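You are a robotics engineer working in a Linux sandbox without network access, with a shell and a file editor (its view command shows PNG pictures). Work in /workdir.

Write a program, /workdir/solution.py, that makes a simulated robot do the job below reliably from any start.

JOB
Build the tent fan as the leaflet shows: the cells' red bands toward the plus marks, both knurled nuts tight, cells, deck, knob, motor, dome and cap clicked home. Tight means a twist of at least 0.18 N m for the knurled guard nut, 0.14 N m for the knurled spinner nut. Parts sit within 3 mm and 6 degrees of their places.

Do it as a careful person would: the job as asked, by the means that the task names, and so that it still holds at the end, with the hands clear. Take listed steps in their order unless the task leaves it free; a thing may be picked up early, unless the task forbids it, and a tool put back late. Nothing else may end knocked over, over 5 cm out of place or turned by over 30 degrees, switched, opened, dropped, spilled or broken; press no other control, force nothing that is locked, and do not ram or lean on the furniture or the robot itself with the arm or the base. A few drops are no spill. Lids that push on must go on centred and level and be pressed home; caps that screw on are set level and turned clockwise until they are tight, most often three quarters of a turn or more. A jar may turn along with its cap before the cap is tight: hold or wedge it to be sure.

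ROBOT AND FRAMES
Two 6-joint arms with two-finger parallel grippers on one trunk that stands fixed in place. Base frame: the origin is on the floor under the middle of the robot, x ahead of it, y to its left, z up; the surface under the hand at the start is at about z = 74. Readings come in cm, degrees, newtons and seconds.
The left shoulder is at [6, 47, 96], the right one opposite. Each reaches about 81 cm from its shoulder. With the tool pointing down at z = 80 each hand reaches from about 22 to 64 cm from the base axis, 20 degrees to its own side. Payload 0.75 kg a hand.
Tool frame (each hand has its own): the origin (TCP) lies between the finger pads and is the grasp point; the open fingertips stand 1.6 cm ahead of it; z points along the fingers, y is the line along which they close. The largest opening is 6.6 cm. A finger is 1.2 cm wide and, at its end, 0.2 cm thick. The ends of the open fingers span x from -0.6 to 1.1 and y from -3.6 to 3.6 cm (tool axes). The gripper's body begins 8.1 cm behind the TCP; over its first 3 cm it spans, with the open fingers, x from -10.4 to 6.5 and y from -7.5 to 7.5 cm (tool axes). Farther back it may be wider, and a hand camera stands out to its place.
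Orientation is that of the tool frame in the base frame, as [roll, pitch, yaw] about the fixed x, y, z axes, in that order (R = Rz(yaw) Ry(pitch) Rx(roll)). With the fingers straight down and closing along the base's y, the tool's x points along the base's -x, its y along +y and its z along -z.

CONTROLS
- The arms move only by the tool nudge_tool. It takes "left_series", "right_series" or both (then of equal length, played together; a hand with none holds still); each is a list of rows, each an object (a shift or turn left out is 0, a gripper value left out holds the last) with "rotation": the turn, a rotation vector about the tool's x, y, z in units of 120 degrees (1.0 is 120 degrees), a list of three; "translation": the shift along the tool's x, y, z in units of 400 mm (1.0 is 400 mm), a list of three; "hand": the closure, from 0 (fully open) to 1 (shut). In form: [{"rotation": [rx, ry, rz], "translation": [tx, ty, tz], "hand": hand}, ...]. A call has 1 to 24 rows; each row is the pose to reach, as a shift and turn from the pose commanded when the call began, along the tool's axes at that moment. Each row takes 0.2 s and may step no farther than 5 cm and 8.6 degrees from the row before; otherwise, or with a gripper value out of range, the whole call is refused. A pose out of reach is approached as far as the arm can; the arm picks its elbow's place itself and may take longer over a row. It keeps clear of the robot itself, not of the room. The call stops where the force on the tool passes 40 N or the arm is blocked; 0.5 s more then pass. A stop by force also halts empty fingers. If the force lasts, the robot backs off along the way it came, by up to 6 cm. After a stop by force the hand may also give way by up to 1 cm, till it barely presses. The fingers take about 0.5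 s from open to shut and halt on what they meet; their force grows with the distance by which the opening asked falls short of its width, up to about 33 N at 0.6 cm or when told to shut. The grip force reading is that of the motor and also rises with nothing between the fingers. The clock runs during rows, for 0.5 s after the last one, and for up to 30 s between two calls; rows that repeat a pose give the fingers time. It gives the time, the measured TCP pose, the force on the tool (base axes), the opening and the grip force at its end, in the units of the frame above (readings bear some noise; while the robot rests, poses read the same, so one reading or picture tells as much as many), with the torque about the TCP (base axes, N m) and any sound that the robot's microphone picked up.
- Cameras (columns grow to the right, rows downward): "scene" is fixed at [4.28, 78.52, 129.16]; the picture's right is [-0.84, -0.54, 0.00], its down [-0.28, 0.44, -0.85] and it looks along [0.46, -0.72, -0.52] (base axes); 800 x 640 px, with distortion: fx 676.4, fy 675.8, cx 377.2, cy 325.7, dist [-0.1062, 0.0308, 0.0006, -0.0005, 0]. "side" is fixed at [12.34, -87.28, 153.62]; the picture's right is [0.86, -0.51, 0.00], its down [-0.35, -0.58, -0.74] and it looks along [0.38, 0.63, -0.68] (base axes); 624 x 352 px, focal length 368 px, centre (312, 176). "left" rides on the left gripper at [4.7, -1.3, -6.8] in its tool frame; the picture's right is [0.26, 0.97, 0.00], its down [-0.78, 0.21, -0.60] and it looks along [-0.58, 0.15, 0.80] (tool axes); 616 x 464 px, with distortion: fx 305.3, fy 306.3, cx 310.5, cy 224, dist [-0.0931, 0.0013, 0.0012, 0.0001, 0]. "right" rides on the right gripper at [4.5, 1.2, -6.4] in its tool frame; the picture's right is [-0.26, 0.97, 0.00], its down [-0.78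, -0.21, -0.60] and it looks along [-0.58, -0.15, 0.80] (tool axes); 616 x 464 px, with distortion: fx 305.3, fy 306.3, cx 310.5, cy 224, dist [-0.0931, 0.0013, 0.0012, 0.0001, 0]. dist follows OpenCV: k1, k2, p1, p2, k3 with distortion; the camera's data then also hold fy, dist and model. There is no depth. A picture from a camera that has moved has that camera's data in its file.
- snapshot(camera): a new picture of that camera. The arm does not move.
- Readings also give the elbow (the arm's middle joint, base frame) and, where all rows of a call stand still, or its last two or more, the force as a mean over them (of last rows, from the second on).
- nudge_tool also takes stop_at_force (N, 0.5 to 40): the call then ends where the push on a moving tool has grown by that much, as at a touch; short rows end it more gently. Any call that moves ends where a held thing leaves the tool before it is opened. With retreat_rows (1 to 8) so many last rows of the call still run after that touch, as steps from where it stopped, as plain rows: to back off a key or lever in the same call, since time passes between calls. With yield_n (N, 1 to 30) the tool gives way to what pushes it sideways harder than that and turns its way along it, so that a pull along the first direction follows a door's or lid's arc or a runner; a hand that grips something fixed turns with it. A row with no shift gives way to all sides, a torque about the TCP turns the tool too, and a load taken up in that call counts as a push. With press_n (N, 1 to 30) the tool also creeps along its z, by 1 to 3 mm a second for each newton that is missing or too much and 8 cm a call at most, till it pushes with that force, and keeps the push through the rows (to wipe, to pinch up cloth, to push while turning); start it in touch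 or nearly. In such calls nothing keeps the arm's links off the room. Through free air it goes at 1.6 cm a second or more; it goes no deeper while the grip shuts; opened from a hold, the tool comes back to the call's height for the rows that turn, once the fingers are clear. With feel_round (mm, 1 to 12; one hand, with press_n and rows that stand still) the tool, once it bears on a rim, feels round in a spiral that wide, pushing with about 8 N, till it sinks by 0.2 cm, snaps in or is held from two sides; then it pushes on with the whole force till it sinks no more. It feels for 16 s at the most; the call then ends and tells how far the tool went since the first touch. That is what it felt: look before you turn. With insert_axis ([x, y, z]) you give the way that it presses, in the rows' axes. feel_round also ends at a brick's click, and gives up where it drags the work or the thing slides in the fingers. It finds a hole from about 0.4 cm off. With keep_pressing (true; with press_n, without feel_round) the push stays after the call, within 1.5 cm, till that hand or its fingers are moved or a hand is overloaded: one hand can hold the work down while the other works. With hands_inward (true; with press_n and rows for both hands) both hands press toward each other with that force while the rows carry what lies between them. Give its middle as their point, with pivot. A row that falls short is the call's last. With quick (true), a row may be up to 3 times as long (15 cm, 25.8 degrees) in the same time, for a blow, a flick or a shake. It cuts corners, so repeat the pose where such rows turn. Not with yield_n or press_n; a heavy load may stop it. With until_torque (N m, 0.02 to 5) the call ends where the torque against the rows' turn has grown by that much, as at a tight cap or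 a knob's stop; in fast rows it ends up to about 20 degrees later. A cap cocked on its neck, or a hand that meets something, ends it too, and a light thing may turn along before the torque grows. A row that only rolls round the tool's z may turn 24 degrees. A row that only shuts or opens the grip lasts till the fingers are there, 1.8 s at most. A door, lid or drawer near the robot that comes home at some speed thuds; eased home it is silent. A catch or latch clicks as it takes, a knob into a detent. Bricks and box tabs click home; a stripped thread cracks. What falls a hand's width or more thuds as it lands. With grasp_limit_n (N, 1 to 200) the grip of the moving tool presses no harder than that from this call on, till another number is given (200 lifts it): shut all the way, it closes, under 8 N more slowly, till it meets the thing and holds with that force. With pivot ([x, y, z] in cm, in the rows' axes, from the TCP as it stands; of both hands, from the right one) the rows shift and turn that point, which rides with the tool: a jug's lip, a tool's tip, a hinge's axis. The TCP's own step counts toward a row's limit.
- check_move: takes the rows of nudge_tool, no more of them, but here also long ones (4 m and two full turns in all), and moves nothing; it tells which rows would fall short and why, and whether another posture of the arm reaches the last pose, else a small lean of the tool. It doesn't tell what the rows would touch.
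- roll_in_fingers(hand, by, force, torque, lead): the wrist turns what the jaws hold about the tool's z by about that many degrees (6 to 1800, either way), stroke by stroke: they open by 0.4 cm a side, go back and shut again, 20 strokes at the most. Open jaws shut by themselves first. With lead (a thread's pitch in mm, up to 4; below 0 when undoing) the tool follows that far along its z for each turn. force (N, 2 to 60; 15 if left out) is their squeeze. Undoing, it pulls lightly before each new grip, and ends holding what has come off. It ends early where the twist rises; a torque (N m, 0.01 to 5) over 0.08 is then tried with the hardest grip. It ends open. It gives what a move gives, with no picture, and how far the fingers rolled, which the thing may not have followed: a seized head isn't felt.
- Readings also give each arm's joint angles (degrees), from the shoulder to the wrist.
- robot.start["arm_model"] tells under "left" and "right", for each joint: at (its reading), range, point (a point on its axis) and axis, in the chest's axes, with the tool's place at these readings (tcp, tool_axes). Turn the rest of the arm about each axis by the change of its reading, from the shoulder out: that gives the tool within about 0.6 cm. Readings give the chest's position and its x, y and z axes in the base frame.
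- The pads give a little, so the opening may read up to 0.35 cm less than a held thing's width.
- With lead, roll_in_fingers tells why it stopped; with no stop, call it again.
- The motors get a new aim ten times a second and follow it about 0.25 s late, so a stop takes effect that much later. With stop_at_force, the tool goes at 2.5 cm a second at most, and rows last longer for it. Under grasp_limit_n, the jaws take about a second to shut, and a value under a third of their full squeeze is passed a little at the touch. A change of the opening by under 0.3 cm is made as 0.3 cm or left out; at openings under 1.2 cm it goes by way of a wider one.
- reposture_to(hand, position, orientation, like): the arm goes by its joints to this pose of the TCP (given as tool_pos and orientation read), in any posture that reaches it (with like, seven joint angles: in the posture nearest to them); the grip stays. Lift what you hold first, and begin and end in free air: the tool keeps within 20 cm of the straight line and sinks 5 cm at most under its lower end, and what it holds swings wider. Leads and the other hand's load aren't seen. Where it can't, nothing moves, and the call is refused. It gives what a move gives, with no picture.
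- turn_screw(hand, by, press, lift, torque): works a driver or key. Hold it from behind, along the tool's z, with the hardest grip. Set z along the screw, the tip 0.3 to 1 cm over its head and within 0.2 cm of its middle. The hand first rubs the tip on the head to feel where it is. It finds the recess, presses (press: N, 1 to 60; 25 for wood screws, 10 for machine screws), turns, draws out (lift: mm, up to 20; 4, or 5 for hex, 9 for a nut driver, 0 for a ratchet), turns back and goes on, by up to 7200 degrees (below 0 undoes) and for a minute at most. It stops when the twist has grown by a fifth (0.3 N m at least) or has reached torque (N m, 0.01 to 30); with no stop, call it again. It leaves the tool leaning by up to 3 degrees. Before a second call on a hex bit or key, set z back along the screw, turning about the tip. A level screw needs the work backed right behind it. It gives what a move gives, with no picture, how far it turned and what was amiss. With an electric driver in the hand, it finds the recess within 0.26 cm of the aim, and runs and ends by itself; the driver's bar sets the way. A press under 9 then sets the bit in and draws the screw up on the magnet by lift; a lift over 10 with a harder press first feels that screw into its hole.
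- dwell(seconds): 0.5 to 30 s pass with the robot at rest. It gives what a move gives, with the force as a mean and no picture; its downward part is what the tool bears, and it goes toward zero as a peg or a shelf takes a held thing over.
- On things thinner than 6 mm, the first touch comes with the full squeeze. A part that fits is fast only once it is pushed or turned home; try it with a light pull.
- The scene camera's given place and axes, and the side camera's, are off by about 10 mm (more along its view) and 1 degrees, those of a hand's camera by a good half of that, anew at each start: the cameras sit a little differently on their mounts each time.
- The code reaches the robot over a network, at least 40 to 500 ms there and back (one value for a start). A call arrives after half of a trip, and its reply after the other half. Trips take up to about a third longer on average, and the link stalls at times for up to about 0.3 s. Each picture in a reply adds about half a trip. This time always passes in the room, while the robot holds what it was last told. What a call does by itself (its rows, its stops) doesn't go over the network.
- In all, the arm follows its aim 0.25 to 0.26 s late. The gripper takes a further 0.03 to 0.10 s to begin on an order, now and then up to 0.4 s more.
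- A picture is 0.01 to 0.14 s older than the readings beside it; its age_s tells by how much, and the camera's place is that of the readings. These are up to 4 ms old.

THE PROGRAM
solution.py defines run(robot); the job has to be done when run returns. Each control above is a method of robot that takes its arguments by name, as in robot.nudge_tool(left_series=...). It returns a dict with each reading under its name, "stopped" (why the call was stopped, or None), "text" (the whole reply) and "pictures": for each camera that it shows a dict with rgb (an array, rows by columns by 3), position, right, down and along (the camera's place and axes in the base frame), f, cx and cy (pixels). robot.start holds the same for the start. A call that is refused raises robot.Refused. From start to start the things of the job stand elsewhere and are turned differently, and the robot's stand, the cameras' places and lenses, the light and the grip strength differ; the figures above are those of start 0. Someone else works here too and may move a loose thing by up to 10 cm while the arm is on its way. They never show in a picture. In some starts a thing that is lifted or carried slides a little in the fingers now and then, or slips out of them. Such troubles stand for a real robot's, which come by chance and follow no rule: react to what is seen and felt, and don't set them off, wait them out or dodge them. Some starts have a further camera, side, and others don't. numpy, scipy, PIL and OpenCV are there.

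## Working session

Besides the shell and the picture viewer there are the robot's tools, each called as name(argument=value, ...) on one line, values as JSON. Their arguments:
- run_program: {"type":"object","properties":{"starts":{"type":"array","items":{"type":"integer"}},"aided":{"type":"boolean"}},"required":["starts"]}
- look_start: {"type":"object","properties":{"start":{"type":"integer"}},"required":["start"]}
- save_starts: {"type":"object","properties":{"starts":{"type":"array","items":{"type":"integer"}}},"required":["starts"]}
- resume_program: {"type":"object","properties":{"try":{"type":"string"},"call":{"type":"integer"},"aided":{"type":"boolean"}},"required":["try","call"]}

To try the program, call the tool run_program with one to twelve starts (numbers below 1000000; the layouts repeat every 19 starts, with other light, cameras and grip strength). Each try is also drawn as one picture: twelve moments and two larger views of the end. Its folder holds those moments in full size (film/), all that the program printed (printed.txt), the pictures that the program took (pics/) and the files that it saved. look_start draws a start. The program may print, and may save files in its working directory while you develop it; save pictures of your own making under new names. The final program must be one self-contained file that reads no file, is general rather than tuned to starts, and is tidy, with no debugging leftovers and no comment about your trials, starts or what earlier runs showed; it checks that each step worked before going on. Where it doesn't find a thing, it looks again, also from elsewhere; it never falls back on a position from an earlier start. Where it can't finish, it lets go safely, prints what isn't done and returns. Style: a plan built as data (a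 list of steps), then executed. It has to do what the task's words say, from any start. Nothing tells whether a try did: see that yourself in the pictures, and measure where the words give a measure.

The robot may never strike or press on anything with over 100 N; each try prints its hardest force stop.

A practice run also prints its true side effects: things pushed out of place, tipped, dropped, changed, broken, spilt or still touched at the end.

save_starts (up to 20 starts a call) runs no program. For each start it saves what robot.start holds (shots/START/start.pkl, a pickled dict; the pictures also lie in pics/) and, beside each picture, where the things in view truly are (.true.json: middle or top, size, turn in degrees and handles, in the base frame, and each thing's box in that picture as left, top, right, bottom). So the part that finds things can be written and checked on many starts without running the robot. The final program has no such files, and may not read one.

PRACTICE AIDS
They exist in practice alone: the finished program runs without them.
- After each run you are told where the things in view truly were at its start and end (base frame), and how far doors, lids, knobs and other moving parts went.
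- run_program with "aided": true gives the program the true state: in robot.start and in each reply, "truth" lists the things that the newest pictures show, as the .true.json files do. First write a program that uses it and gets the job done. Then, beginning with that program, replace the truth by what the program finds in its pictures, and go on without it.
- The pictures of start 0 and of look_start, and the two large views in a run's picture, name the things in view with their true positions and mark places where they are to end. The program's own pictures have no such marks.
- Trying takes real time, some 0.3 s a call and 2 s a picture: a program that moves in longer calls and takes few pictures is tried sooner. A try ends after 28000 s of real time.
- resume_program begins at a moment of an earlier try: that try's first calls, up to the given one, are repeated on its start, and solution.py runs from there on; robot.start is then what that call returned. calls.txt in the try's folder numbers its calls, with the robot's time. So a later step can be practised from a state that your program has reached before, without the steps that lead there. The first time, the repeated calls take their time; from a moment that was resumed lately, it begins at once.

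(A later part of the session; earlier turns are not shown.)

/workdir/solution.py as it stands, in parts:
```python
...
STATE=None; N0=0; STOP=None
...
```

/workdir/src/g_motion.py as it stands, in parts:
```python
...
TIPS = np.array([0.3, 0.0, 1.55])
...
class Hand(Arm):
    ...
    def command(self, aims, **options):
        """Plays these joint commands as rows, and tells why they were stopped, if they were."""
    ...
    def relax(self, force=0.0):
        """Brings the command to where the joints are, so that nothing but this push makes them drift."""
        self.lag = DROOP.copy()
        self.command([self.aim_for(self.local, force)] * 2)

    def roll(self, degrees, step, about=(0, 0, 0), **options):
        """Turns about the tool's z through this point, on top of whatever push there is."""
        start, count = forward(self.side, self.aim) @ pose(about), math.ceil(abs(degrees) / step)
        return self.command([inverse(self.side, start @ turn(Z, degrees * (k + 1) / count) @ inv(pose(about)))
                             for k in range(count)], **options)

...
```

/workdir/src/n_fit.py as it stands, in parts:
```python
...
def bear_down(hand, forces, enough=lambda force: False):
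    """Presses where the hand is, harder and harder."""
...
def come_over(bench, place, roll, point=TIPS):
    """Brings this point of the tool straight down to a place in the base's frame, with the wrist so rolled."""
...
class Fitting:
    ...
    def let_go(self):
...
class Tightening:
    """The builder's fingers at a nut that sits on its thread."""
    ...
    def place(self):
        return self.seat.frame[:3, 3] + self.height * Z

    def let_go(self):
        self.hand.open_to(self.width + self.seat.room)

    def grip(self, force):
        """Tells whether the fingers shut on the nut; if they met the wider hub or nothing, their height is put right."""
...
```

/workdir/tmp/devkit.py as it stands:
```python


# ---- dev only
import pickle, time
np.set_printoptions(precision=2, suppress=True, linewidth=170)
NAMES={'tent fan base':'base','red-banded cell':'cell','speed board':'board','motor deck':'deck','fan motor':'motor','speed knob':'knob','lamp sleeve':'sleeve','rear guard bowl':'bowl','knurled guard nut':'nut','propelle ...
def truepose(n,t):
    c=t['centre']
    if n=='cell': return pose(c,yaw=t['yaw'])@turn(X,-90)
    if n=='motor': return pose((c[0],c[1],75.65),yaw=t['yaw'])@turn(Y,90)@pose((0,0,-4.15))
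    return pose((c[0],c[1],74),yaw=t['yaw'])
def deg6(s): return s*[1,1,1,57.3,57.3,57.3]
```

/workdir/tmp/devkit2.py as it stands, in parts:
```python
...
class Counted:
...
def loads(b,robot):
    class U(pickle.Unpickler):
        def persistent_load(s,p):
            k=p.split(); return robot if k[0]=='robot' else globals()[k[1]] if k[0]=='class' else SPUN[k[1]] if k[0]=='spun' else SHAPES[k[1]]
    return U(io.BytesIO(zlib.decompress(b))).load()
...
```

View /workdir/tmp/m.png

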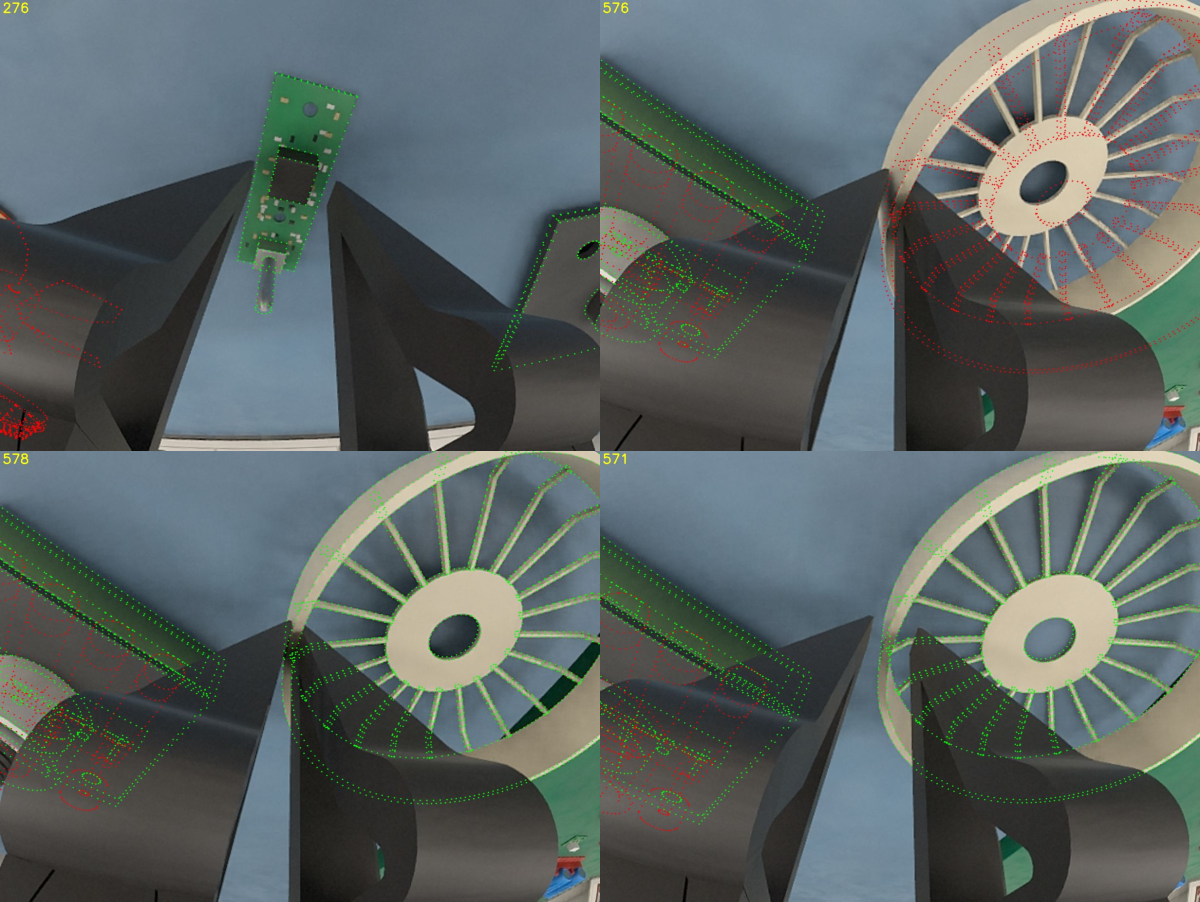

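```bash
cd /workdir && ls runs/056_start104/state* | tail -8; cat > tmp/x_undo.py <<'EOF'

def undo_test(bench, kind):
    nut=next(p for p in bench.parts if p.kind==kind); t=Tightening(bench,nut); hand=bench.builder
    t.let_go(); come_over(bench,t.place()-0.1*Z,20); hand.relax(); free=[]
    for _ in range(5): hand.roll(-2,2,TIPS); free.append(hand.twist)
    still=[]
    for _ in range(6): hand.command([hand.aim]*6); still.append(hand.twist)
    print('free',free,'still',still); print([l for l in ROBOT.last['text'].split('\n') if 'mean' in l], [k for k in ROBOT.last if 'mean' in k])
    print('grip',t.grip(200)); bear_down(hand,[10,16]); out=[]
    for _ in range(24): hand.roll(-2,2,TIPS); out.append('%.1f:%.2f'%(hand.q[5],hand.twist-np.mean(free)))
    print(' '.join(out))
def run(robot):
    global ROBOT
    ROBOT=robot=Counted(robot,N0); bench,i=loads(base64.b64decode(STATE),robot)
    undo_test(bench,'spinner' if i==19 else 'nut')
EOF
./py build.py tmp/x_undo.py $(ls runs/056_start104/state_*_19.bin)
```

```text
runs/056_start104/state_0729_14.bin
runs/056_start104/state_0765_15.bin
runs/056_start104/state_0874_16.bin
runs/056_start104/state_0920_17.bin
runs/056_start104/state_0954_18.bin
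runs/056_start104/state_1096_19.bin
runs/056_start104/state_1132_20.bin
runs/056_start104/state_1171_21.bin
```

resume_program(try="056_start104", call=1096, aided=true)

```text
start 104: the program ran to its end; ended at 1574 s after 47 calls; force stops 0; side effects: tf spinner is still touched; picture: runs/057_start104/film.png
truly, at the start (base frame, cm): tent fan base middle [53.9, -0.3, 75.5], turned -167.0 degrees; speed board middle [37.0, 30.9, 75.6], turned 124.0 degrees; lamp sleeve middle [32.5, 40.8, 75.4], turned -96.0 degrees; rear guard bowl middle [52.5, 40.1, 75.9], turned -162.0 degrees; propeller middle [55.0, -17.5, 75.2], turned 97.0 degrees; red-banded cell middle [31.6, -4.9, 74.9], turned 159.0 degrees; red-banded cell middle [38.2, 13.8, 74.9], turned -87.0 degrees; red-banded cell middle [36.1, 5.8, 74.9], turned 78.0 degrees; red-banded cell middle [39.9, -14.6, 74.9], turned 6.0 degrees; motor deck middle [53.2, 16.9, 74.9], turned -93.0 degrees; speed knob middle [31.8, -31.0, 74.7], turned -155.0 degrees; fan motor middle [67.9, 13.5, 75.6], turned 28.0 degrees; knurled guard nut middle [39.4, -26.2, 74.6], turned 50.0 degrees; knurled spinner nut middle [52.8, -31.5, 74.8], turned -74.0 degrees; domed guard middle [59.3, -49.3, 76.1], turned 122.0 degrees; hub cap middle [43.2, -48.9, 74.7], turned -4.0 degrees
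truly, at the end (base frame, cm): tent fan base middle [41.8, -58.3, 75.5], turned 19.0 degrees; speed board middle [44.4, -62.0, 76.8], turned 20.0 degrees; lamp sleeve middle [41.8, -58.3, 78.8], turned 127.0 degrees; rear guard bowl middle [41.8, -58.3, 82.3], turned 107.0 degrees; propeller middle [41.8, -58.1, 83.5], turned 23.0 degrees; red-banded cell middle [45.2, -55.2, 75.5], turned 19.0 degrees; red-banded cell middle [42.5, -56.1, 75.6], turned 19.0 degrees; red-banded cell middle [39.9, -57.0, 75.5], turned 19.0 degrees; red-banded cell middle [37.2, -57.9, 75.5], turned 19.0 degrees; motor deck middle [41.8, -58.3, 77.5], turned 19.0 degrees; speed knob middle [47.2, -61.0, 78.2], turned 62.0 degrees; fan motor middle [41.8, -58.3, 81.5], turned 17.0 degrees; knurled guard nut middle [41.8, -58.3, 81.3], turned -7.0 degrees; knurled spinner nut middle [41.8, -58.3, 85.5], turned -64.0 degrees; domed guard middle [59.3, -49.3, 76.1], turned 122.0 degrees; hub cap middle [43.9, -35.7, 74.7], turned 12.0 degrees
free [-0.06, -0.04, -0.03, -0.03, -0.05] still [-0.04, -0.02, -0.03, -0.03, -0.05, -0.02]
['left_mean force: [-0.95, -0.34, -0.09]', 'right_mean force: [2.34, -0.94, -0.71]'] ['left_mean force', 'right_mean force']
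grip True
6.1:-0.15 4.1:-0.22 2.5:-0.29 0.8:-0.27 -1.5:-0.20 -4.3:-0.12 -5.8:-0.21 -8.4:-0.11 -9.7:-0.18 -12.6:-0.07 -14.9:0.01 -16.7:0.02 -19.3:0.04 -21.0:0.02 -23.4:0.05 -25.1:0.01 -27.1:0.03 -29.3:0.06 -31.5:0.04 -32.7:-0.02 -35.3:0.05 -37.0:0.03 -38.9:0.03 -40.9:-0.01
```

```bash
cd /workdir && ./py build.py final && wc solution.py && sed -n '1,40p' solution.py && echo ... && grep -nE "^\s*#|\"\"\"" solution.py | grep -v -- "-----" | cut -c1-135 | head -75; grep -nE "open\(|print\(|pickle|truth|import " solution.py
```

```text
  2184  12816 105804 solution.py
import math
import re
from collections import Counter, namedtuple
from functools import cached_property
from itertools import product

import cv2
import numpy as np
from scipy.linalg import block_diag
from scipy.ndimage import maximum_filter1d
from scipy.spatial import cKDTree
from scipy.spatial.transform import Rotation

# ---------------------------------------------------------------- geometry
# Lengths are in cm. A pose is a 4 x 4 matrix; a step is (shift, rotation vector).

X, Y, Z = np.eye(3)
inv, norm = np.linalg.inv, np.linalg.norm


def unit(v):
    return np.asarray(v, float) / norm(v)


def spin(vector):
    return cv2.Rodrigues(np.asarray(vector, float))[0]


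def spin_vector(matrix):
    return Rotation.from_matrix(matrix[:3, :3]).as_rotvec()


def pose(place=(0, 0, 0), axes=None, yaw=0.0):
    out = np.eye(4)
    out[:3, :3] = spin(Z * math.radians(yaw)) @ (np.eye(3) if axes is None else axes)
    out[:3, 3] = place
    return out


def turn(axis, degrees):
...
15:# Lengths are in cm. A pose is a 4 x 4 matrix; a step is (shift, rotation vector).
53:    """Turns a step in the frame's own axes into the same step in its parent's axes."""
81:    """The smallest rotation that takes direction a to direction b."""
87:    """Distance and angle (degrees) between two poses."""
98:# Each paint's brightness, red against blue and green against both (logarithms, relative to the
99:# table's), then how far each of the three may stray.
113:    """A mesh of flat quadrangles with the edges by which it is tracked."""
133:        """Joins anticlockwise loops that run up the outside; the ends are capped or joined."""
154:        """Like lathe, for a square section with cut corners."""
162:        """Twenty wires along a path of (radius, height)."""
191:        """Points all over the surface, about half a centimetre apart."""
203:        """Which faces show to an eye at the origin of the frame in which the shape has this pose."""
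209:    """Depth, paint, normal and body index met by rays from the origin; bodies are (shape, pose)."""
235:# Each part's frame has its origin in the middle of its underside, z up as it sits in the fan.
322:# What stays the same of the fitted parts however far they have turned along with a nut.
332:    """The two fingers in the tool's frame; only their straight front halves are tracked."""
354:    """A picture with its lens, its colours taken relative to the table's."""
397:    """Squared distance of colours from those of a paint."""
402:    """Points on the edges of one body that show in a picture, each with the edges found near it."""
463:        # Each edge is placed along the colour direction that shading and shadows disturb least.
475:        """How far each point lies across its edge from where it was sampled."""
479:        """Misfit, weight and brighter side of each point, the edges weighted by their nearness."""
486:        """Derivatives of moved() by a step of the body in its own axes."""
517:    """The tool's pose, and a point on each joint's axis with that axis."""
535:    """Joint angles for a tool pose, elbow up and wrist bent down; out of reach, the arm is stretched."""
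546:    """Step of the tool, in its own axes, for a degree of each joint."""
558:    """Covariance of a step; each argument is one deviation or three."""
563:    """Something with an uncertain pose in its parent's frame."""
579:    """A Kalman filter over the arms' errors, the cameras' mounts and the parts' poses."""
592:        """The step of a body, in its own axes, for a change of the state."""
601:        """A body's pose in another's frame, and its slopes."""
606:        """Takes in a measurement of a step, given as the curvature and slope of its misfit."""
616:        """From now on the body moves with this parent."""
628:        """The body may have moved by so much, along the world's axes."""
638:    """The tool where it truly is: the readings with offsets of the joints and the stand, and some slack."""
657:        """The readings at which the tool truly has this pose."""
669:        """Takes a new reading; the farther the tool went, the less its old slack tells."""
685:    """Moves a shape from a pose in the camera's frame, known within this spread, onto the picture's edges."""
714:# Degrees that each joint gives for a newton metre; the rolling joints bear no load in a push.
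720:    """Something did not go as planned."""
728:    """How far friction lets each joint trail its command, either way (degrees)."""
734:    """Joint angles from start (left out) to end, in steps that a row may take."""
746:    """Moves one arm, taking up the play of its joints, and keeps the belief in step with its readings."""
773:        """Plays these joint commands as rows, and tells why they were stopped, if they were."""
788:        """How far the joints trail their commands once they have made this move."""
792:        """Commands that make the readings pass through these joint angles, and slowly come to the last."""
803:        """Goes through these joint angles in free air."""
820:        """A move that may end early, at a touch."""
824:        """A last small move of a point of the tool: the two joints with least friction take up its sideways error."""
832:        """Comes down in short steps until the tool bears on something; the elbow is braced against that."""
843:        """The command with which the tool bears straight down at this pose with so many newtons."""
849:        """Makes for a pose that may be blocked, and bears down there; a push that collapses has lost its command."""
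856:        """Brings the command to where the joints are, so that nothing but this push makes them drift."""
861:        """Turns about the tool's z through this point, on top of whatever push there is."""
888:    """Sample points of what shows of these bodies from above, by paint; the table rings them."""
904:    """The chance that colours are those of this paint and none of its rivals'."""
910:    """A picture laid out over the table, without what some bodies hide."""
932:        """Whether nearly all of a pattern is in sight there, and mostly with the table round it."""
940:        """The likeliest poses of a pattern on the table, each with its score."""
964:    """Where things can be put down, and the leaflet or wall that leans back behind that."""
985:        """How far a place is from the top's edge and the leaflet."""
999:# The turn about its own axis after which a part looks the same, and the ways that it can rest on the table.
1011:    """A part that lies on the table (no parent), is in a hand, or sits in the base."""
1020:        """The part that this one moves with."""
1030:        """Of the poses that look like this one, the nearest to the part's own."""
1034:        """Takes the part to rest on the table in the way most like this pose; a fallen one may lie on another."""
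1045:    """Log likelihood of a fit, for a body known within this spread."""
1051:    """One picture of a hand's camera; the fingers and the known parts in it correct the belief."""
1075:        """Fits a body where it is expected or was found; if it seems to have been moved, its old place is given up."""
1099:        """Whether a part that was let go is still where it was held."""
1105:        """How many points on the edges of a part and of those fitted to it should show, and how many do."""
1114:        """How many points on a part's edges would show past the fingers and their load after a shift of the hand."""
1121:        """The share of the edges of the motor's square plug that show if it is turned by so much more."""
1129:        """Looks all over the picture for loose parts of these kinds, the large ones first."""
1148:        """The base is told by the topmost of the wide parts that cover it."""
1:import math
2:import re
3:from collections import Counter, namedtuple
4:from functools import cached_property
5:from itertools import product
7:import cv2
8:import numpy as np
9:from scipy.linalg import block_diag
10:from scipy.ndimage import maximum_filter1d
11:from scipy.spatial import cKDTree
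12:from scipy.spatial.transform import Rotation
931:    def in_the_open(self, pattern, frame):
960:        return [(frame, score) for frame, score in found if self.in_the_open(pattern, frame)]
1576:def footprint(part):
1587:    return [other for other in bench.loose() if other is not part and distances(place, other) < footprint(part)]
1592:    radius, room = footprint(part), np.array([bench.table.room(spot) for spot in SPOTS])
1623:    return cost + np.maximum(21 - from_site, 0) / 3 + np.where(from_site < SITE_RADIUS + footprint(part), 99, 0)
1630:        crowded[norm((SPOTS - place)[:, :2], axis=1) < radius + footprint(part) - 1] = math.inf
1703:        claim = carry(frame, part.shape.middle), footprint(part)
1706:        claim = part.middle(), footprint(part) + 3
2160:        print(f"{name}: {trouble}")
2180:    print("Not done: " + "; ".join(step.name for step in undone) if undone else "The fan is built.")
```

```bash
cd /workdir && cat src/e_arm.py
```

```text
# ---------------------------------------------------------------- arm kinematics

SIDE = {"left": -1, "right": 1}
UPPER_ARM, FOREARM, HAND, ELBOW_BEND = 30.59, 30.0, 19.97, 11.25
USABLE = np.array([[-169, 169], [-98, 70], [23, 172], [-169, 169], [15, 120], [-169, 169]])
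DOWN = np.diag([-1.0, 1.0, -1.0])


def shoulder(side):
    return np.array([6.0, -47.0 * SIDE[side], 96.0])


def about_z(degrees):
    c, s = math.cos(math.radians(degrees)), math.sin(math.radians(degrees))
    return np.array([[c, -s, 0], [s, c, 0], [0, 0, 1]])


def about_y(degrees):
    c, s = math.cos(math.radians(degrees)), math.sin(math.radians(degrees))
    return np.array([[c, 0, s], [0, 1, 0], [-s, 0, c]])


def chain(side, q):
    """The tool's pose, and a point on each joint's axis with that axis."""
    sign, top = SIDE[side], shoulder(side)
    waist = about_z(sign * q[0])
    elbow = top + waist @ about_y(q[1] + ELBOW_BEND)[:, 2] * UPPER_ARM
    forearm = waist @ about_y(q[1] + q[2]) @ about_z(sign * q[3])
    wrist = elbow + forearm[:, 2] * FOREARM
    tool = np.eye(4)
    tool[:3, :3] = forearm @ about_y(q[4]) @ about_z(sign * q[5])
    tool[:3, 3] = wrist + tool[:3, 2] * HAND
    axes = [sign * Z, waist[:, 1], waist[:, 1], sign * forearm[:, 2], forearm[:, 1], sign * tool[:3, 2]]
    return tool, np.array([top, top, elbow, wrist, wrist, wrist]), np.array(axes)


def forward(side, q):
    return chain(side, q)[0]


def inverse(side, tool):
    """Joint angles for a tool pose, elbow up and wrist bent down; out of reach, the arm is stretched."""
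    sign, wrist = SIDE[side], tool[:3, 3] - tool[:3, 2] * HAND - shoulder(side)
    bend = math.acos(np.clip((wrist @ wrist - UPPER_ARM ** 2 - FOREARM ** 2) / (2 * UPPER_ARM * FOREARM), -1, 1))
    lean = angle(wrist, Z) - yaw_of((UPPER_ARM + FOREARM * math.cos(bend), FOREARM * math.sin(bend)))
    q2, q3 = lean - ELBOW_BEND, math.degrees(bend) + ELBOW_BEND
    rest = (about_z(yaw_of(wrist)) @ about_y(q2 + q3)).T @ tool[:3, :3]
    return np.array([sign * yaw_of(wrist), q2, q3, sign * yaw_of(rest[:, 2]), angle(rest[:, 2], Z),
                     sign * yaw_of((-rest[2, 0], rest[2, 1]))])


def jacobian(side, q):
    """Step of the tool, in its own axes, for a degree of each joint."""
    tool, points, axes = chain(side, q)
    return math.radians(1) * np.hstack([np.cross(axes, tool[:3, 3] - points) @ tool[:3, :3], axes @ tool[:3, :3]]).T
```

run_program(starts=[2001,2002,2003,2004,2005,2006,2007,2008,2009,2010,2011,2012], aided=false)

```text
start 2001: the program ran to its end; ended at 1673 s after 1169 calls; force stops 0; side effects: none; picture: runs/058_start2001/film.png
truly, at the start (base frame, cm): tent fan base middle [50.8, -4.3, 75.5], turned -176.0 degrees; speed board middle [35.4, -20.1, 75.6], turned -80.0 degrees; lamp sleeve middle [35.4, 47.8, 75.4], turned 108.0 degrees; rear guard bowl middle [55.8, 40.3, 75.9], turned -147.0 degrees; propeller middle [50.4, -19.5, 75.2], turned 179.0 degrees; red-banded cell middle [40.4, 5.3, 74.9], turned 176.0 degrees; red-banded cell middle [36.8, 35.3, 74.9], turned -18.0 degrees; red-banded cell middle [39.1, -3.7, 74.9], turned -30.0 degrees; red-banded cell middle [35.0, 11.5, 74.9], turned -153.0 degrees; motor deck middle [52.2, 16.7, 74.9], turned 150.0 degrees; speed knob middle [37.0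, -36.5, 74.7], turned -23.0 degrees; fan motor middle [36.7, 24.7, 75.6], turned 142.0 degrees; knurled guard nut middle [26.6, -45.4, 74.6], turned -90.0 degrees; knurled spinner nut middle [48.9, -29.8, 74.8], turned -158.0 degrees; domed guard middle [60.8, -48.9, 76.1], turned 50.0 degrees; hub cap middle [36.7, -45.2, 74.7], turned 107.0 degrees
truly, at the end (base frame, cm): tent fan base middle [42.7, -58.5, 75.5], turned 65.0 degrees; speed board middle [47.1, -59.2, 76.8], turned 63.0 degrees; lamp sleeve middle [42.8, -58.5, 78.8], turned -55.0 degrees; rear guard bowl middle [42.7, -58.5, 82.3], turned 115.0 degrees; propeller middle [42.5, -58.6, 83.5], turned 144.0 degrees; red-banded cell middle [42.7, -53.9, 75.5], turned 65.0 degrees; red-banded cell middle [41.5, -56.5, 75.5], turned 66.0 degrees; red-banded cell middle [39.2, -61.5, 75.5], turned 65.0 degrees; red-banded cell middle [40.3, -59.0, 75.5], turned 65.0 degrees; motor deck middle [42.7, -58.5, 77.5], turned 65.0 degrees; speed knob middle [48.5, -56.5, 78.2], turned -107.0 degrees; knurled guard nut middle [42.7, -58.5, 81.3], turned -130.0 degrees; knurled spinner nut middle [42.7, -58.5, 85.5], turned 160.0 degrees; domed guard middle [42.7, -58.5, 85.8], turned 34.0 degrees; hub cap middle [42.7, -58.5, 88.0], turned -7.0 degrees
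The fan is built.

start 2002: the program ran to its end; ended at 1823 s after 1150 calls; force stops 0; side effects: none; picture: runs/058_start2002/film.png
truly, at the start (base frame, cm): tent fan base middle [48.2, -15.1, 75.5], turned 165.0 degrees; speed board middle [33.3, -21.2, 75.6], turned 151.0 degrees; lamp sleeve middle [43.6, 20.5, 75.4], turned 103.0 degrees; rear guard bowl middle [59.6, 38.3, 75.9], turned 154.0 degrees; propeller middle [57.0, -34.7, 75.2], turned 67.0 degrees; red-banded cell middle [35.5, 12.0, 74.9], turned -87.0 degrees; red-banded cell middle [33.9, 33.5, 74.9], turned 44.0 degrees; red-banded cell middle [34.2, 24.3, 74.9], turned 34.0 degrees; red-banded cell middle [34.8, 3.9, 74.9], turned -59.0 degrees; motor deck middle [50.9, 3.6, 74.9], turned -88.0 degrees; speed knob middle [63.5, -10.3, 74.7], turned -47.0 degrees; fan motor middle [43.0, 35.5, 75.6], turned 157.0 degrees; knurled guard nut middle [62.5, -16.0, 74.6], turned 178.0 degrees; knurled spinner nut middle [43.3, -28.3, 74.8], turned -28.0 degrees; domed guard middle [62.9, -57.6, 76.1], turned -118.0 degrees; hub cap middle [33.7, -51.5, 74.7], turned -35.0 degrees
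truly, at the end (base frame, cm): tent fan base middle [43.1, -62.1, 75.5], turned 82.0 degrees; speed board middle [47.5, -61.5, 76.8], turned 81.0 degrees; lamp sleeve middle [43.2, -62.1, 78.8], turned -11.0 degrees; rear guard bowl middle [43.1, -62.1, 82.3], turned 61.0 degrees; propeller middle [43.1, -61.9, 83.5], turned 11.0 degrees; red-banded cell middle [41.8, -57.7, 75.5], turned 82.0 degrees; red-banded cell middle [41.4, -60.4, 75.5], turned 82.0 degrees; red-banded cell middle [41.0, -63.2, 75.5], turned 81.0 degrees; red-banded cell middle [40.6, -66.0, 75.5], turned 82.0 degrees; motor deck middle [43.1, -62.1, 77.5], turned 82.0 degrees; speed knob middle [48.0, -58.6, 78.2], turned 156.0 degrees; fan motor middle [43.1, -62.1, 81.5], turned 80.0 degrees; knurled guard nut middle [43.1, -62.1, 81.3], turned 96.0 degrees; knurled spinner nut middle [43.1, -62.1, 85.5], turned -73.0 degrees; domed guard middle [43.1, -62.1, 85.8], turned -110.0 degrees; hub cap middle [43.1, -62.1, 88.0], turned -147.0 degrees
The fan is built.

start 2003: the program ran to its end; ended at 1899 s after 1170 calls; force stops 0; side effects: none; picture: runs/058_start2003/film.png
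truly, at the start (base frame, cm): tent fan base middle [48.5, 0.5, 75.5], turned -174.0 degrees; speed board middle [31.5, 2.6, 75.6], turned 114.0 degrees; lamp sleeve middle [34.2, 35.2, 75.4], turned 64.0 degrees; rear guard bowl middle [53.3, 44.7, 75.9], turned -96.0 degrees; propeller middle [47.9, -16.6, 75.2], turned -177.0 degrees; red-banded cell middle [46.9, 27.3, 74.9], turned 11.0 degrees; red-banded cell middle [40.8, 13.4, 74.9], turned 43.0 degrees; red-banded cell middle [35.3, -7.3, 74.9], turned -31.0 degrees; red-banded cell middle [29.1, 24.8, 74.9], turned -3.0 degrees; motor deck middle [60.5, 19.9, 74.9], turned 157.0 degrees; speed knob middle [30.7, 12.4, 74.7], turned 41.0 degrees; fan motor middle [36.3, 20.8, 75.6], turned -1.0 degrees; knurled guard nut middle [35.1, -17.8, 74.6], turned -50.0 degrees; knurled spinner nut middle [61.4, -11.8, 74.8], turned 124.0 degrees; domed guard middle [61.2, -38.3, 76.1], turned 156.0 degrees; hub cap middle [46.1, -29.4, 74.7], turned 127.0 degrees
truly, at the end (base frame, cm): tent fan base middle [47.5, 52.5, 75.5], turned -161.0 degrees; speed board middle [45.1, 56.2, 76.8], turned -160.0 degrees; lamp sleeve middle [47.6, 52.6, 78.8], turned 96.0 degrees; rear guard bowl middle [47.6, 52.5, 82.3], turned -93.0 degrees; propeller middle [47.7, 52.5, 83.5], turned -89.0 degrees; red-banded cell middle [52.1, 52.1, 75.5], turned -161.0 degrees; red-banded cell middle [49.5, 51.2, 75.5], turned -161.0 degrees; red-banded cell middle [46.8, 50.3, 75.5], turned -161.0 degrees; red-banded cell middle [44.2, 49.4, 75.5], turned -161.0 degrees; motor deck middle [47.5, 52.5, 77.5], turned -161.0 degrees; speed knob middle [42.3, 55.2, 78.2], turned 98.0 degrees; fan motor middle [47.5, 52.5, 81.5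], turned 107.0 degrees; knurled guard nut middle [47.5, 52.5, 81.3], turned 15.0 degrees; knurled spinner nut middle [47.5, 52.5, 85.5], turned -140.0 degrees; domed guard middle [47.6, 52.5, 85.8], turned -86.0 degrees; hub cap middle [47.6, 52.5, 88.0], turned -138.0 degrees
The fan is built.

start 2004: the program ran to its end; ended at 1611 s after 1196 calls; force stops 0; side effects: none; picture: runs/058_start2004/film.png
truly, at the start (base frame, cm): tent fan base middle [53.9, -0.3, 75.5], turned -167.0 degrees; speed board middle [37.0, 30.9, 75.6], turned 124.0 degrees; lamp sleeve middle [32.5, 40.8, 75.4], turned -96.0 degrees; rear guard bowl middle [52.5, 40.2, 75.9], turned -162.0 degrees; propeller middle [55.0, -17.5, 75.2], turned 97.0 degrees; red-banded cell middle [31.6, -4.9, 74.9], turned 159.0 degrees; red-banded cell middle [38.2, 13.8, 74.9], turned -87.0 degrees; red-banded cell middle [36.1, 5.8, 74.9], turned 78.0 degrees; red-banded cell middle [39.9, -14.6, 74.9], turned 6.0 degrees; motor deck middle [53.2, 16.9, 74.9], turned -93.0 degrees; speed knob middle [31.8, -31.0, 74.7], turned -155.0 degrees; fan motor middle [67.8, 13.6, 75.6], turned 28.0 degrees; knurled guard nut middle [39.4, -26.2, 74.6], turned 50.0 degrees; knurled spinner nut middle [52.8, -31.5, 74.8], turned -74.0 degrees; domed guard middle [59.4, -49.3, 76.1], turned 122.0 degrees; hub cap middle [43.2, -48.9, 74.7], turned -4.0 degrees
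truly, at the end (base frame, cm): tent fan base middle [41.6, -57.9, 75.5], turned 24.0 degrees; speed board middle [44.5, -61.3, 76.8], turned 23.0 degrees; lamp sleeve middle [41.6, -57.9, 78.8], turned 134.0 degrees; rear guard bowl middle [41.7, -57.9, 82.3], turned 24.0 degrees; propeller middle [41.5, -57.7, 83.5], turned 30.0 degrees; red-banded cell middle [44.6, -54.4, 75.5], turned 24.0 degrees; red-banded cell middle [42.1, -55.6, 75.5], turned 24.0 degrees; red-banded cell middle [39.5, -56.7, 75.5], turned 24.0 degrees; red-banded cell middle [37.0, -57.9, 75.5], turned 24.0 degrees; motor deck middle [41.6, -57.9, 77.5], turned 24.0 degrees; speed knob middle [47.3, -60.2, 78.2], turned 63.0 degrees; fan motor middle [41.6, -57.9, 81.5], turned 23.0 degrees; knurled guard nut middle [41.6, -57.9, 81.3], turned 1.0 degrees; knurled spinner nut middle [41.6, -57.9, 85.5], turned -107.0 degrees; domed guard middle [41.7, -57.9, 85.8], turned 102.0 degrees; hub cap middle [41.7, -57.9, 88.0], turned -12.0 degrees
The fan is built.

start 2005: the program ran to its end; ended at 1686 s after 1258 calls; force stops 0; side effects: none; picture: runs/058_start2005/film.png
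truly, at the start (base frame, cm): tent fan base middle [61.1, -8.3, 75.5], turned -159.0 degrees; speed board middle [63.0, -22.9, 75.6], turned 77.0 degrees; lamp sleeve middle [35.9, 17.9, 75.4], turned -100.0 degrees; rear guard bowl middle [69.4, 32.6, 75.9], turned 87.0 degrees; propeller middle [46.8, -35.1, 75.2], turned -73.0 degrees; red-banded cell middle [56.7, 14.9, 74.9], turned -15.0 degrees; red-banded cell middle [39.6, 35.9, 74.9], turned 95.0 degrees; red-banded cell middle [64.0, 10.2, 74.9], turned 6.0 degrees; red-banded cell middle [35.1, -12.9, 74.9], turned -116.0 degrees; motor deck middle [41.0, 3.7, 74.9], turned 27.0 degrees; speed knob middle [36.3, -23.0, 74.7], turned -10.0 degrees; fan motor middle [33.9, 43.4, 75.6], turned -120.0 degrees; knurled guard nut middle [46.2, -16.4, 74.6], turned -14.0 degrees; knurled spinner nut middle [62.4, -47.4, 74.8], turned -34.0 degrees; domed guard middle [44.9, -58.2, 76.1], turned 109.0 degrees; hub cap middle [33.4, -41.9, 74.7], turned 17.0 degrees
truly, at the end (base frame, cm): tent fan base middle [51.1, 43.0, 75.5], turned 94.0 degrees; speed board middle [55.4, 44.5, 76.8], turned 93.0 degrees; lamp sleeve middle [51.1, 43.0, 78.8], turned -65.0 degrees; rear guard bowl middle [51.2, 43.0, 82.3], turned 20.0 degrees; propeller middle [51.1, 43.2, 83.5], turned 26.0 degrees; red-banded cell middle [48.9, 47.1, 75.5], turned 94.0 degrees; red-banded cell middle [49.4, 41.5, 75.5], turned 94.0 degrees; red-banded cell middle [49.1, 44.3, 75.5], turned 94.0 degrees; motor deck middle [51.1, 43.0, 77.5], turned 94.0 degrees; speed knob middle [55.2, 47.5, 78.2], turned 24.0 degrees; fan motor middle [51.1, 43.0, 81.5], turned -87.0 degrees; knurled guard nut middle [51.1, 43.0, 81.3], turned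 28.0 degrees; knurled spinner nut middle [51.1, 43.0, 85.5], turned 81.0 degrees; domed guard middle [51.2, 43.0, 85.8], turned -117.0 degrees; hub cap middle [51.2, 43.0, 88.0], turned 130.0 degrees
bring the base there: the base is not where it was
The fan is built.

start 2006: the program ran to its end; ended at 1567 s after 1198 calls; force stops 2, the hardest at 40 N; side effects: none; picture: runs/058_start2006/film.png
truly, at the start (base frame, cm): tent fan base middle [52.1, 4.3, 75.5], turned 2.0 degrees; speed board middle [37.7, 3.7, 75.6], turned -25.0 degrees; lamp sleeve middle [30.4, 32.9, 75.4], turned 61.0 degrees; rear guard bowl middle [45.0, 44.2, 75.9], turned -5.0 degrees; propeller middle [41.1, -12.7, 75.2], turned -4.0 degrees; red-banded cell middle [32.1, 12.4, 74.9], turned 100.0 degrees; red-banded cell middle [30.6, 47.4, 74.9], turned -168.0 degrees; red-banded cell middle [34.5, 19.2, 74.9], turned -97.0 degrees; red-banded cell middle [37.7, -23.7, 74.9], turned -67.0 degrees; motor deck middle [46.9, 21.0, 74.9], turned -89.0 degrees; speed knob middle [27.8, -10.7, 74.7], turned 107.0 degrees; fan motor middle [59.2, 34.2, 75.6], turned 92.0 degrees; knurled guard nut middle [27.0, -1.7, 74.6], turned 7.0 degrees; knurled spinner nut middle [38.9, -33.1, 74.8], turned 22.0 degrees; domed guard middle [56.4, -35.3, 76.1], turned -86.0 degrees; hub cap middle [26.9, -33.4, 74.7], turned 19.0 degrees
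truly, at the end (base frame, cm): tent fan base middle [47.4, 38.9, 75.5], turned 57.0 degrees; speed board middle [51.7, 37.7, 76.8], turned 58.0 degrees; lamp sleeve middle [47.4, 38.9, 78.8], turned 75.0 degrees; rear guard bowl middle [47.4, 38.9, 82.3], turned -18.0 degrees; propeller middle [47.3, 39.1, 83.5], turned 55.0 degrees; red-banded cell middle [45.1, 38.8, 75.5], turned 57.0 degrees; red-banded cell middle [43.6, 36.4, 75.5], turned 57.0 degrees; red-banded cell middle [48.1, 43.5, 75.5], turned 57.0 degrees; red-banded cell middle [46.6, 41.1, 75.5], turned 57.0 degrees; motor deck middle [47.4, 38.9, 77.5], turned 57.0 degrees; speed knob middle [53.3, 40.2, 78.2], turned 130.0 degrees; fan motor middle [47.4, 38.9, 81.5], turned -124.0 degrees; knurled guard nut middle [47.4, 38.9, 81.3], turned 53.0 degrees; knurled spinner nut middle [47.4, 38.9, 85.5], turned 102.0 degrees; domed guard middle [47.4, 38.9, 85.8], turned 7.0 degrees; hub cap middle [47.4, 38.9, 88.0], turned 88.0 degrees
The fan is built.

start 2007: the program ran to its end; ended at 1871 s after 1281 calls; force stops 0; side effects: none; picture: runs/058_start2007/film.png
truly, at the start (base frame, cm): tent fan base middle [41.9, -2.1, 75.5], turned -8.0 degrees; speed board middle [27.6, 18.7, 75.6], turned 25.0 degrees; lamp sleeve middle [31.7, 44.8, 75.4], turned -116.0 degrees; rear guard bowl middle [63.4, 43.5, 75.9], turned 95.0 degrees; propeller middle [44.6, -26.0, 75.2], turned 155.0 degrees; red-banded cell middle [27.5, 32.3, 74.9], turned -159.0 degrees; red-banded cell middle [30.6, 9.3, 74.9], turned -69.0 degrees; red-banded cell middle [41.1, 24.6, 74.9], turned -31.0 degrees; red-banded cell middle [38.9, 10.3, 74.9], turned 61.0 degrees; motor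 deck middle [55.8, 14.0, 74.9], turned 1.0 degrees; speed knob middle [52.3, 2.4, 74.7], turned 171.0 degrees; fan motor middle [53.6, 27.2, 75.6], turned -31.0 degrees; knurled guard nut middle [56.5, -6.5, 74.6], turned 51.0 degrees; knurled spinner nut middle [32.5, -28.1, 74.8], turned -92.0 degrees; domed guard middle [45.6, -47.0, 76.1], turned 147.0 degrees; hub cap middle [60.3, -18.8, 74.7], turned -172.0 degrees
truly, at the end (base frame, cm): tent fan base middle [45.6, 53.1, 75.5], turned 78.0 degrees; speed board middle [50.0, 53.3, 76.8], turned 77.0 degrees; lamp sleeve middle [45.7, 53.0, 78.8], turned -114.0 degrees; rear guard bowl middle [45.5, 53.1, 82.3], turned 92.0 degrees; propeller middle [45.7, 52.9, 83.5], turned -135.0 degrees; red-banded cell middle [42.9, 49.3, 75.5], turned 78.0 degrees; red-banded cell middle [44.0, 54.8, 75.5], turned 78.0 degrees; red-banded cell middle [44.6, 57.6, 75.6], turned 78.0 degrees; red-banded cell middle [43.4, 52.1, 75.5], turned 78.0 degrees; motor deck middle [45.6, 53.1, 77.5], turned 78.0 degrees; speed knob middle [50.7, 56.3, 78.2], turned -161.0 degrees; fan motor middle [45.6, 53.1, 81.5], turned 76.0 degrees; knurled guard nut middle [45.6, 53.1, 81.3], turned 118.0 degrees; knurled spinner nut middle [45.6, 53.1, 85.5], turned -11.0 degrees; domed guard middle [45.5, 53.1, 85.8], turned -84.0 degrees; hub cap middle [45.5, 53.1, 88.0], turned -78.0 degrees
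fit the speed board: the board is not where it was
The fan is built.

start 2008: the program ran to its end; ended at 1748 s after 1247 calls; force stops 0; side effects: none; picture: runs/058_start2008/film.png
truly, at the start (base frame, cm): tent fan base middle [54.4, -6.0, 75.5], turned 177.0 degrees; speed board middle [37.3, -5.7, 75.6], turned 114.0 degrees; lamp sleeve middle [46.7, 31.3, 75.4], turned 134.0 degrees; rear guard bowl middle [62.8, 29.4, 75.9], turned -70.0 degrees; propeller middle [54.0, -30.2, 75.2], turned 159.0 degrees; red-banded cell middle [59.2, 9.4, 74.9], turned 30.0 degrees; red-banded cell middle [35.4, 19.4, 74.9], turned -6.0 degrees; red-banded cell middle [33.0, 30.2, 74.9], turned 3.0 degrees; red-banded cell middle [42.0, -15.1, 74.9], turned 141.0 degrees; motor deck middle [47.3, 11.4, 74.9], turned -88.0 degrees; speed knob middle [39.4, -23.2, 74.7], turned 17.0 degrees; fan motor middle [32.9, 39.8, 75.6], turned 95.0 degrees; knurled guard nut middle [32.9, -26.0, 74.6], turned 81.0 degrees; knurled spinner nut middle [40.8, -44.8, 74.8], turned 80.0 degrees; domed guard middle [64.4, -51.2, 76.1], turned -46.0 degrees; hub cap middle [47.8, -47.1, 74.7], turned -27.0 degrees
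truly, at the end (base frame, cm): tent fan base middle [50.8, 44.2, 75.5], turned 116.0 degrees; speed board middle [54.2, 47.1, 76.8], turned 114.0 degrees; lamp sleeve middle [50.8, 44.2, 78.8], turned 176.0 degrees; rear guard bowl middle [50.9, 44.2, 82.3], turned -50.0 degrees; propeller middle [50.9, 44.1, 83.5], turned -105.0 degrees; red-banded cell middle [49.7, 42.1, 75.5], turned 116.0 degrees; red-banded cell middle [50.9, 39.6, 75.5], turned 116.0 degrees; red-banded cell middle [48.4, 44.6, 75.5], turned 117.0 degrees; motor deck middle [50.8, 44.2, 77.5], turned 116.0 degrees; speed knob middle [52.9, 49.8, 78.2], turned 69.0 degrees; fan motor middle [50.8, 44.2, 81.5], turned -66.0 degrees; knurled guard nut middle [50.8, 44.2, 81.3], turned 155.0 degrees; knurled spinner nut middle [50.8, 44.2, 85.5], turned -178.0 degrees; domed guard middle [50.9, 44.2, 85.8], turned 79.0 degrees; hub cap middle [50.9, 44.2, 88.0], turned 88.0 degrees
fit the motor: the motor is not in the fingers as it was
fit the sleeve: the left arm was stopped: stopped in row 1 (left hand): the held thing left the tool; the commanded pose is now the measured one
The fan is built.

start 2009: the program ran to its end; ended at 1494 s after 1095 calls; force stops 0; side effects: none; picture: runs/058_start2009/film.png
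truly, at the start (base frame, cm): tent fan base middle [48.2, 6.4, 75.5], turned -62.0 degrees; speed board middle [36.0, -15.5, 75.6], turned -141.0 degrees; lamp sleeve middle [41.6, 38.3, 75.4], turned 11.0 degrees; rear guard bowl middle [60.7, 46.7, 75.9], turned 102.0 degrees; propeller middle [49.0, -11.5, 75.2], turned -9.0 degrees; red-banded cell middle [31.0, 45.1, 74.9], turned -20.0 degrees; red-banded cell middle [34.5, 34.4, 74.9], turned -177.0 degrees; red-banded cell middle [29.5, -4.6, 74.9], turned -175.0 degrees; red-banded cell middle [28.6, 15.7, 74.9], turned 153.0 degrees; motor deck middle [47.5, 25.0, 74.9], turned -7.0 degrees; speed knob middle [35.7, -6.5, 74.7], turned 42.0 degrees; fan motor middle [40.5, 49.6, 75.6], turned -101.0 degrees; knurled guard nut middle [30.1, 7.8, 74.6], turned -32.0 degrees; knurled spinner nut middle [27.1, -11.6, 74.8], turned -43.0 degrees; domed guard middle [45.8, -39.3, 76.1], turned -107.0 degrees; hub cap middle [32.0, -27.0, 74.7], turned 80.0 degrees
truly, at the end (base frame, cm): tent fan base middle [44.2, 56.4, 75.5], turned 5.0 degrees; speed board middle [45.9, 52.2, 76.8], turned 6.0 degrees; lamp sleeve middle [44.2, 56.4, 78.8], turned 20.0 degrees; rear guard bowl middle [44.3, 56.4, 82.3], turned 110.0 degrees; propeller middle [44.1, 56.5, 83.5], turned 79.0 degrees; red-banded cell middle [39.9, 57.9, 75.5], turned 5.0 degrees; red-banded cell middle [48.2, 58.7, 75.5], turned 5.0 degrees; red-banded cell middle [45.4, 58.4, 75.5], turned 6.0 degrees; red-banded cell middle [42.7, 58.2, 75.5], turned 5.0 degrees; motor deck middle [44.2, 56.4, 77.5], turned 4.0 degrees; speed knob middle [48.9, 52.6, 78.2], turned 156.0 degrees; fan motor middle [44.2, 56.4, 81.5], turned -88.0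 degrees; knurled guard nut middle [44.2, 56.4, 81.3], turned 24.0 degrees; knurled spinner nut middle [44.2, 56.4, 85.5], turned 21.0 degrees; domed guard middle [44.3, 56.4, 85.8], turned 13.0 degrees; hub cap middle [44.3, 56.4, 88.0], turned 171.0 degrees
fit the speed board: the board is not where it was
The fan is built.

start 2010: the program ran to its end; ended at 1759 s after 1255 calls; force stops 0; side effects: none; picture: runs/058_start2010/film.png
truly, at the start (base frame, cm): tent fan base middle [42.5, -4.9, 75.5], turned -92.0 degrees; speed board middle [28.9, -13.2, 75.6], turned -25.0 degrees; lamp sleeve middle [41.2, 35.6, 75.4], turned -152.0 degrees; rear guard bowl middle [58.3, 39.7, 75.9], turned -73.0 degrees; propeller middle [48.4, -21.2, 75.2], turned -14.0 degrees; red-banded cell middle [39.6, 20.7, 74.9], turned -73.0 degrees; red-banded cell middle [56.1, 2.5, 74.9], turned -140.0 degrees; red-banded cell middle [45.8, 5.7, 74.9], turned -71.0 degrees; red-banded cell middle [29.2, 30.6, 74.9], turned 117.0 degrees; motor deck middle [52.4, 17.2, 74.9], turned -169.0 degrees; speed knob middle [31.2, -29.7, 74.7], turned 70.0 degrees; fan motor middle [37.8, 46.9, 75.6], turned 143.0 degrees; knurled guard nut middle [28.4, -22.9, 74.6], turned 172.0 degrees; knurled spinner nut middle [36.4, -49.0, 74.8], turned -78.0 degrees; domed guard middle [55.9, -41.4, 76.1], turned -96.0 degrees; hub cap middle [27.7, -42.0, 74.7], turned -119.0 degrees
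truly, at the end (base frame, cm): tent fan base middle [44.1, 49.3, 75.5], turned -74.0 degrees; speed board middle [40.4, 46.9, 76.8], turned -73.0 degrees; lamp sleeve middle [44.2, 49.4, 78.8], turned -134.0 degrees; rear guard bowl middle [44.2, 49.4, 82.3], turned -58.0 degrees; propeller middle [44.0, 49.4, 83.5], turned 66.0 degrees; red-banded cell middle [47.1, 45.8, 75.5], turned -74.0 degrees; red-banded cell middle [46.4, 48.5, 75.5], turned -74.0 degrees; red-banded cell middle [45.6, 51.2, 75.5], turned -74.0 degrees; red-banded cell middle [44.8, 53.9, 75.5], turned -74.0 degrees; motor deck middle [44.1, 49.3, 77.5], turned -74.0 degrees; speed knob middle [41.2, 44.1, 78.2], turned 115.0 degrees; fan motor middle [44.1, 49.3, 81.5], turned 14.0 degrees; knurled guard nut middle [44.1, 49.3, 81.3], turned -110.0 degrees; knurled spinner nut middle [44.1, 49.3, 85.5], turned 43.0 degrees; domed guard middle [44.2, 49.4, 85.8], turned 20.0 degrees; hub cap middle [44.2, 49.4, 88.0], turned -11.0 degrees
fit the deck: the deck does not sit in its place
The fan is built.

start 2011: the program ran to its end; ended at 1450 s after 1087 calls; force stops 1, the hardest at 40 N; side effects: none; picture: runs/058_start2011/film.png
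truly, at the start (base frame, cm): tent fan base middle [51.3, 3.6, 75.5], turned -179.0 degrees; speed board middle [32.5, 5.8, 75.6], turned 118.0 degrees; lamp sleeve middle [34.2, 33.9, 75.4], turned -2.0 degrees; rear guard bowl middle [54.8, 47.9, 75.9], turned -34.0 degrees; propeller middle [52.0, -11.7, 75.2], turned -88.0 degrees; red-banded cell middle [30.4, 51.1, 74.9], turned -179.0 degrees; red-banded cell middle [33.8, 23.8, 74.9], turned -49.0 degrees; red-banded cell middle [39.6, -5.6, 74.9], turned 147.0 degrees; red-banded cell middle [44.3, 31.8, 74.9], turned -115.0 degrees; motor deck middle [57.2, 25.0, 74.9], turned -81.0 degrees; speed knob middle [41.8, -26.5, 74.7], turned -74.0 degrees; fan motor middle [35.4, 60.3, 75.6], turned -38.0 degrees; knurled guard nut middle [39.8, -17.7, 74.6], turned 135.0 degrees; knurled spinner nut middle [62.0, -10.2, 74.8], turned 117.0 degrees; domed guard middle [63.1, -34.0, 76.1], turned 46.0 degrees; hub cap middle [32.0, -8.7, 74.7], turned 40.0 degrees
truly, at the end (base frame, cm): tent fan base middle [42.0, 16.3, 75.5], turned 158.0 degrees; speed board middle [42.5, 20.7, 76.8], turned 159.0 degrees; lamp sleeve middle [42.0, 16.4, 78.8], turned -19.0 degrees; rear guard bowl middle [42.0, 16.4, 82.3], turned -27.0 degrees; propeller middle [42.3, 16.3, 83.5], turned -100.0 degrees; red-banded cell middle [40.0, 15.1, 75.5], turned 158.0 degrees; red-banded cell middle [45.2, 13.0, 75.5], turned 158.0 degrees; red-banded cell middle [42.6, 14.0, 75.5], turned 157.0 degrees; red-banded cell middle [37.4, 16.1, 75.6], turned 158.0 degrees; motor deck middle [42.0, 16.3, 77.5], turned 158.0 degrees; speed knob middle [39.7, 21.8, 78.2], turned -2.0 degrees; fan motor middle [42.0, 16.3, 81.5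], turned -23.0 degrees; knurled guard nut middle [42.0, 16.3, 81.3], turned 168.0 degrees; knurled spinner nut middle [42.0, 16.3, 85.5], turned 143.0 degrees; domed guard middle [42.0, 16.4, 85.8], turned -153.0 degrees; hub cap middle [42.0, 16.4, 88.0], turned 66.0 degrees
fit the spinner nut: the spinner is not in the fingers as it was
The fan is built.

start 2012: the program ran to its end; ended at 767 s after 527 calls; force stops 0; side effects: none; picture: runs/058_start2012/film.png
truly, at the start (base frame, cm): tent fan base middle [46.0, -15.9, 75.5], turned -94.0 degrees; speed board middle [29.7, -21.0, 75.6], turned -173.0 degrees; lamp sleeve middle [39.3, 4.2, 75.4], turned 102.0 degrees; rear guard bowl middle [58.1, 21.3, 75.9], turned -175.0 degrees; propeller middle [52.3, -37.5, 75.2], turned -157.0 degrees; red-banded cell middle [28.9, 8.2, 74.9], turned -18.0 degrees; red-banded cell middle [30.7, -6.1, 74.9], turned 70.0 degrees; red-banded cell middle [34.3, 16.0, 74.9], turned 124.0 degrees; red-banded cell middle [32.0, 34.0, 74.9], turned 85.0 degrees; motor deck middle [53.0, 2.8, 74.9], turned 115.0 degrees; speed knob middle [37.6, -6.1, 74.7], turned 175.0 degrees; fan motor middle [50.0, 39.7, 75.6], turned -36.0 degrees; knurled guard nut middle [38.3, -35.3, 74.6], turned 93.0 degrees; knurled spinner nut middle [27.6, -37.5, 74.8], turned 4.0 degrees; domed guard middle [63.8, -60.1, 76.1], turned -118.0 degrees; hub cap middle [48.5, -50.7, 74.7], turned 105.0 degrees
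truly, at the end (base frame, cm): tent fan base middle [40.1, -67.5, 75.5], turned 164.0 degrees; lamp sleeve middle [39.5, 4.4, 75.4], turned 101.0 degrees; rear guard bowl middle [58.1, 21.3, 75.9], turned -175.0 degrees; propeller middle [52.3, -37.5, 75.2], turned -157.0 degrees; red-banded cell middle [35.5, -68.2, 75.5], turned 164.0 degrees; red-banded cell middle [43.6, -70.5, 75.6], turned 164.0 degrees; red-banded cell middle [40.9, -69.7, 75.5], turned 164.0 degrees; red-banded cell middle [38.2, -68.9, 75.6], turned 165.0 degrees; motor deck middle [40.1, -67.5, 77.5], turned 164.0 degrees; speed knob middle [37.3, -62.3, 78.2], turned 99.0 degrees; fan motor middle [29.9, -2.0, 75.3], turned -24.0 degrees; knurled guard nut middle [38.3, -35.3, 74.6], turned 93.0 degrees; knurled spinner nut middle [27.6, -37.5, 74.8], turned 4.0 degrees; domed guard middle [63.8, -60.1, 76.1], turned -118.0 degrees; hub cap middle [48.5, -50.7, 74.7], turned 105.0 degrees
fit the deck: the deck is not where it was
fit the motor: the left arm was stopped: it fell short
fit the motor: the fingers missed the motor
recover: nudge_tool was refused: row 1 steps farther than a row can; nothing moved
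recover: nudge_tool was refused: row 1 steps farther than a row can; nothing moved
recover: nudge_tool was refused: row 1 steps farther than a row can; nothing moved
Not done: fit the motor; fit the sleeve; fit the guard bowl; fit the guard nut; tighten the guard nut; fit the propeller; fit the spinner nut; tighten the spinner nut; fit the dome; fit the cap; press everything home
```

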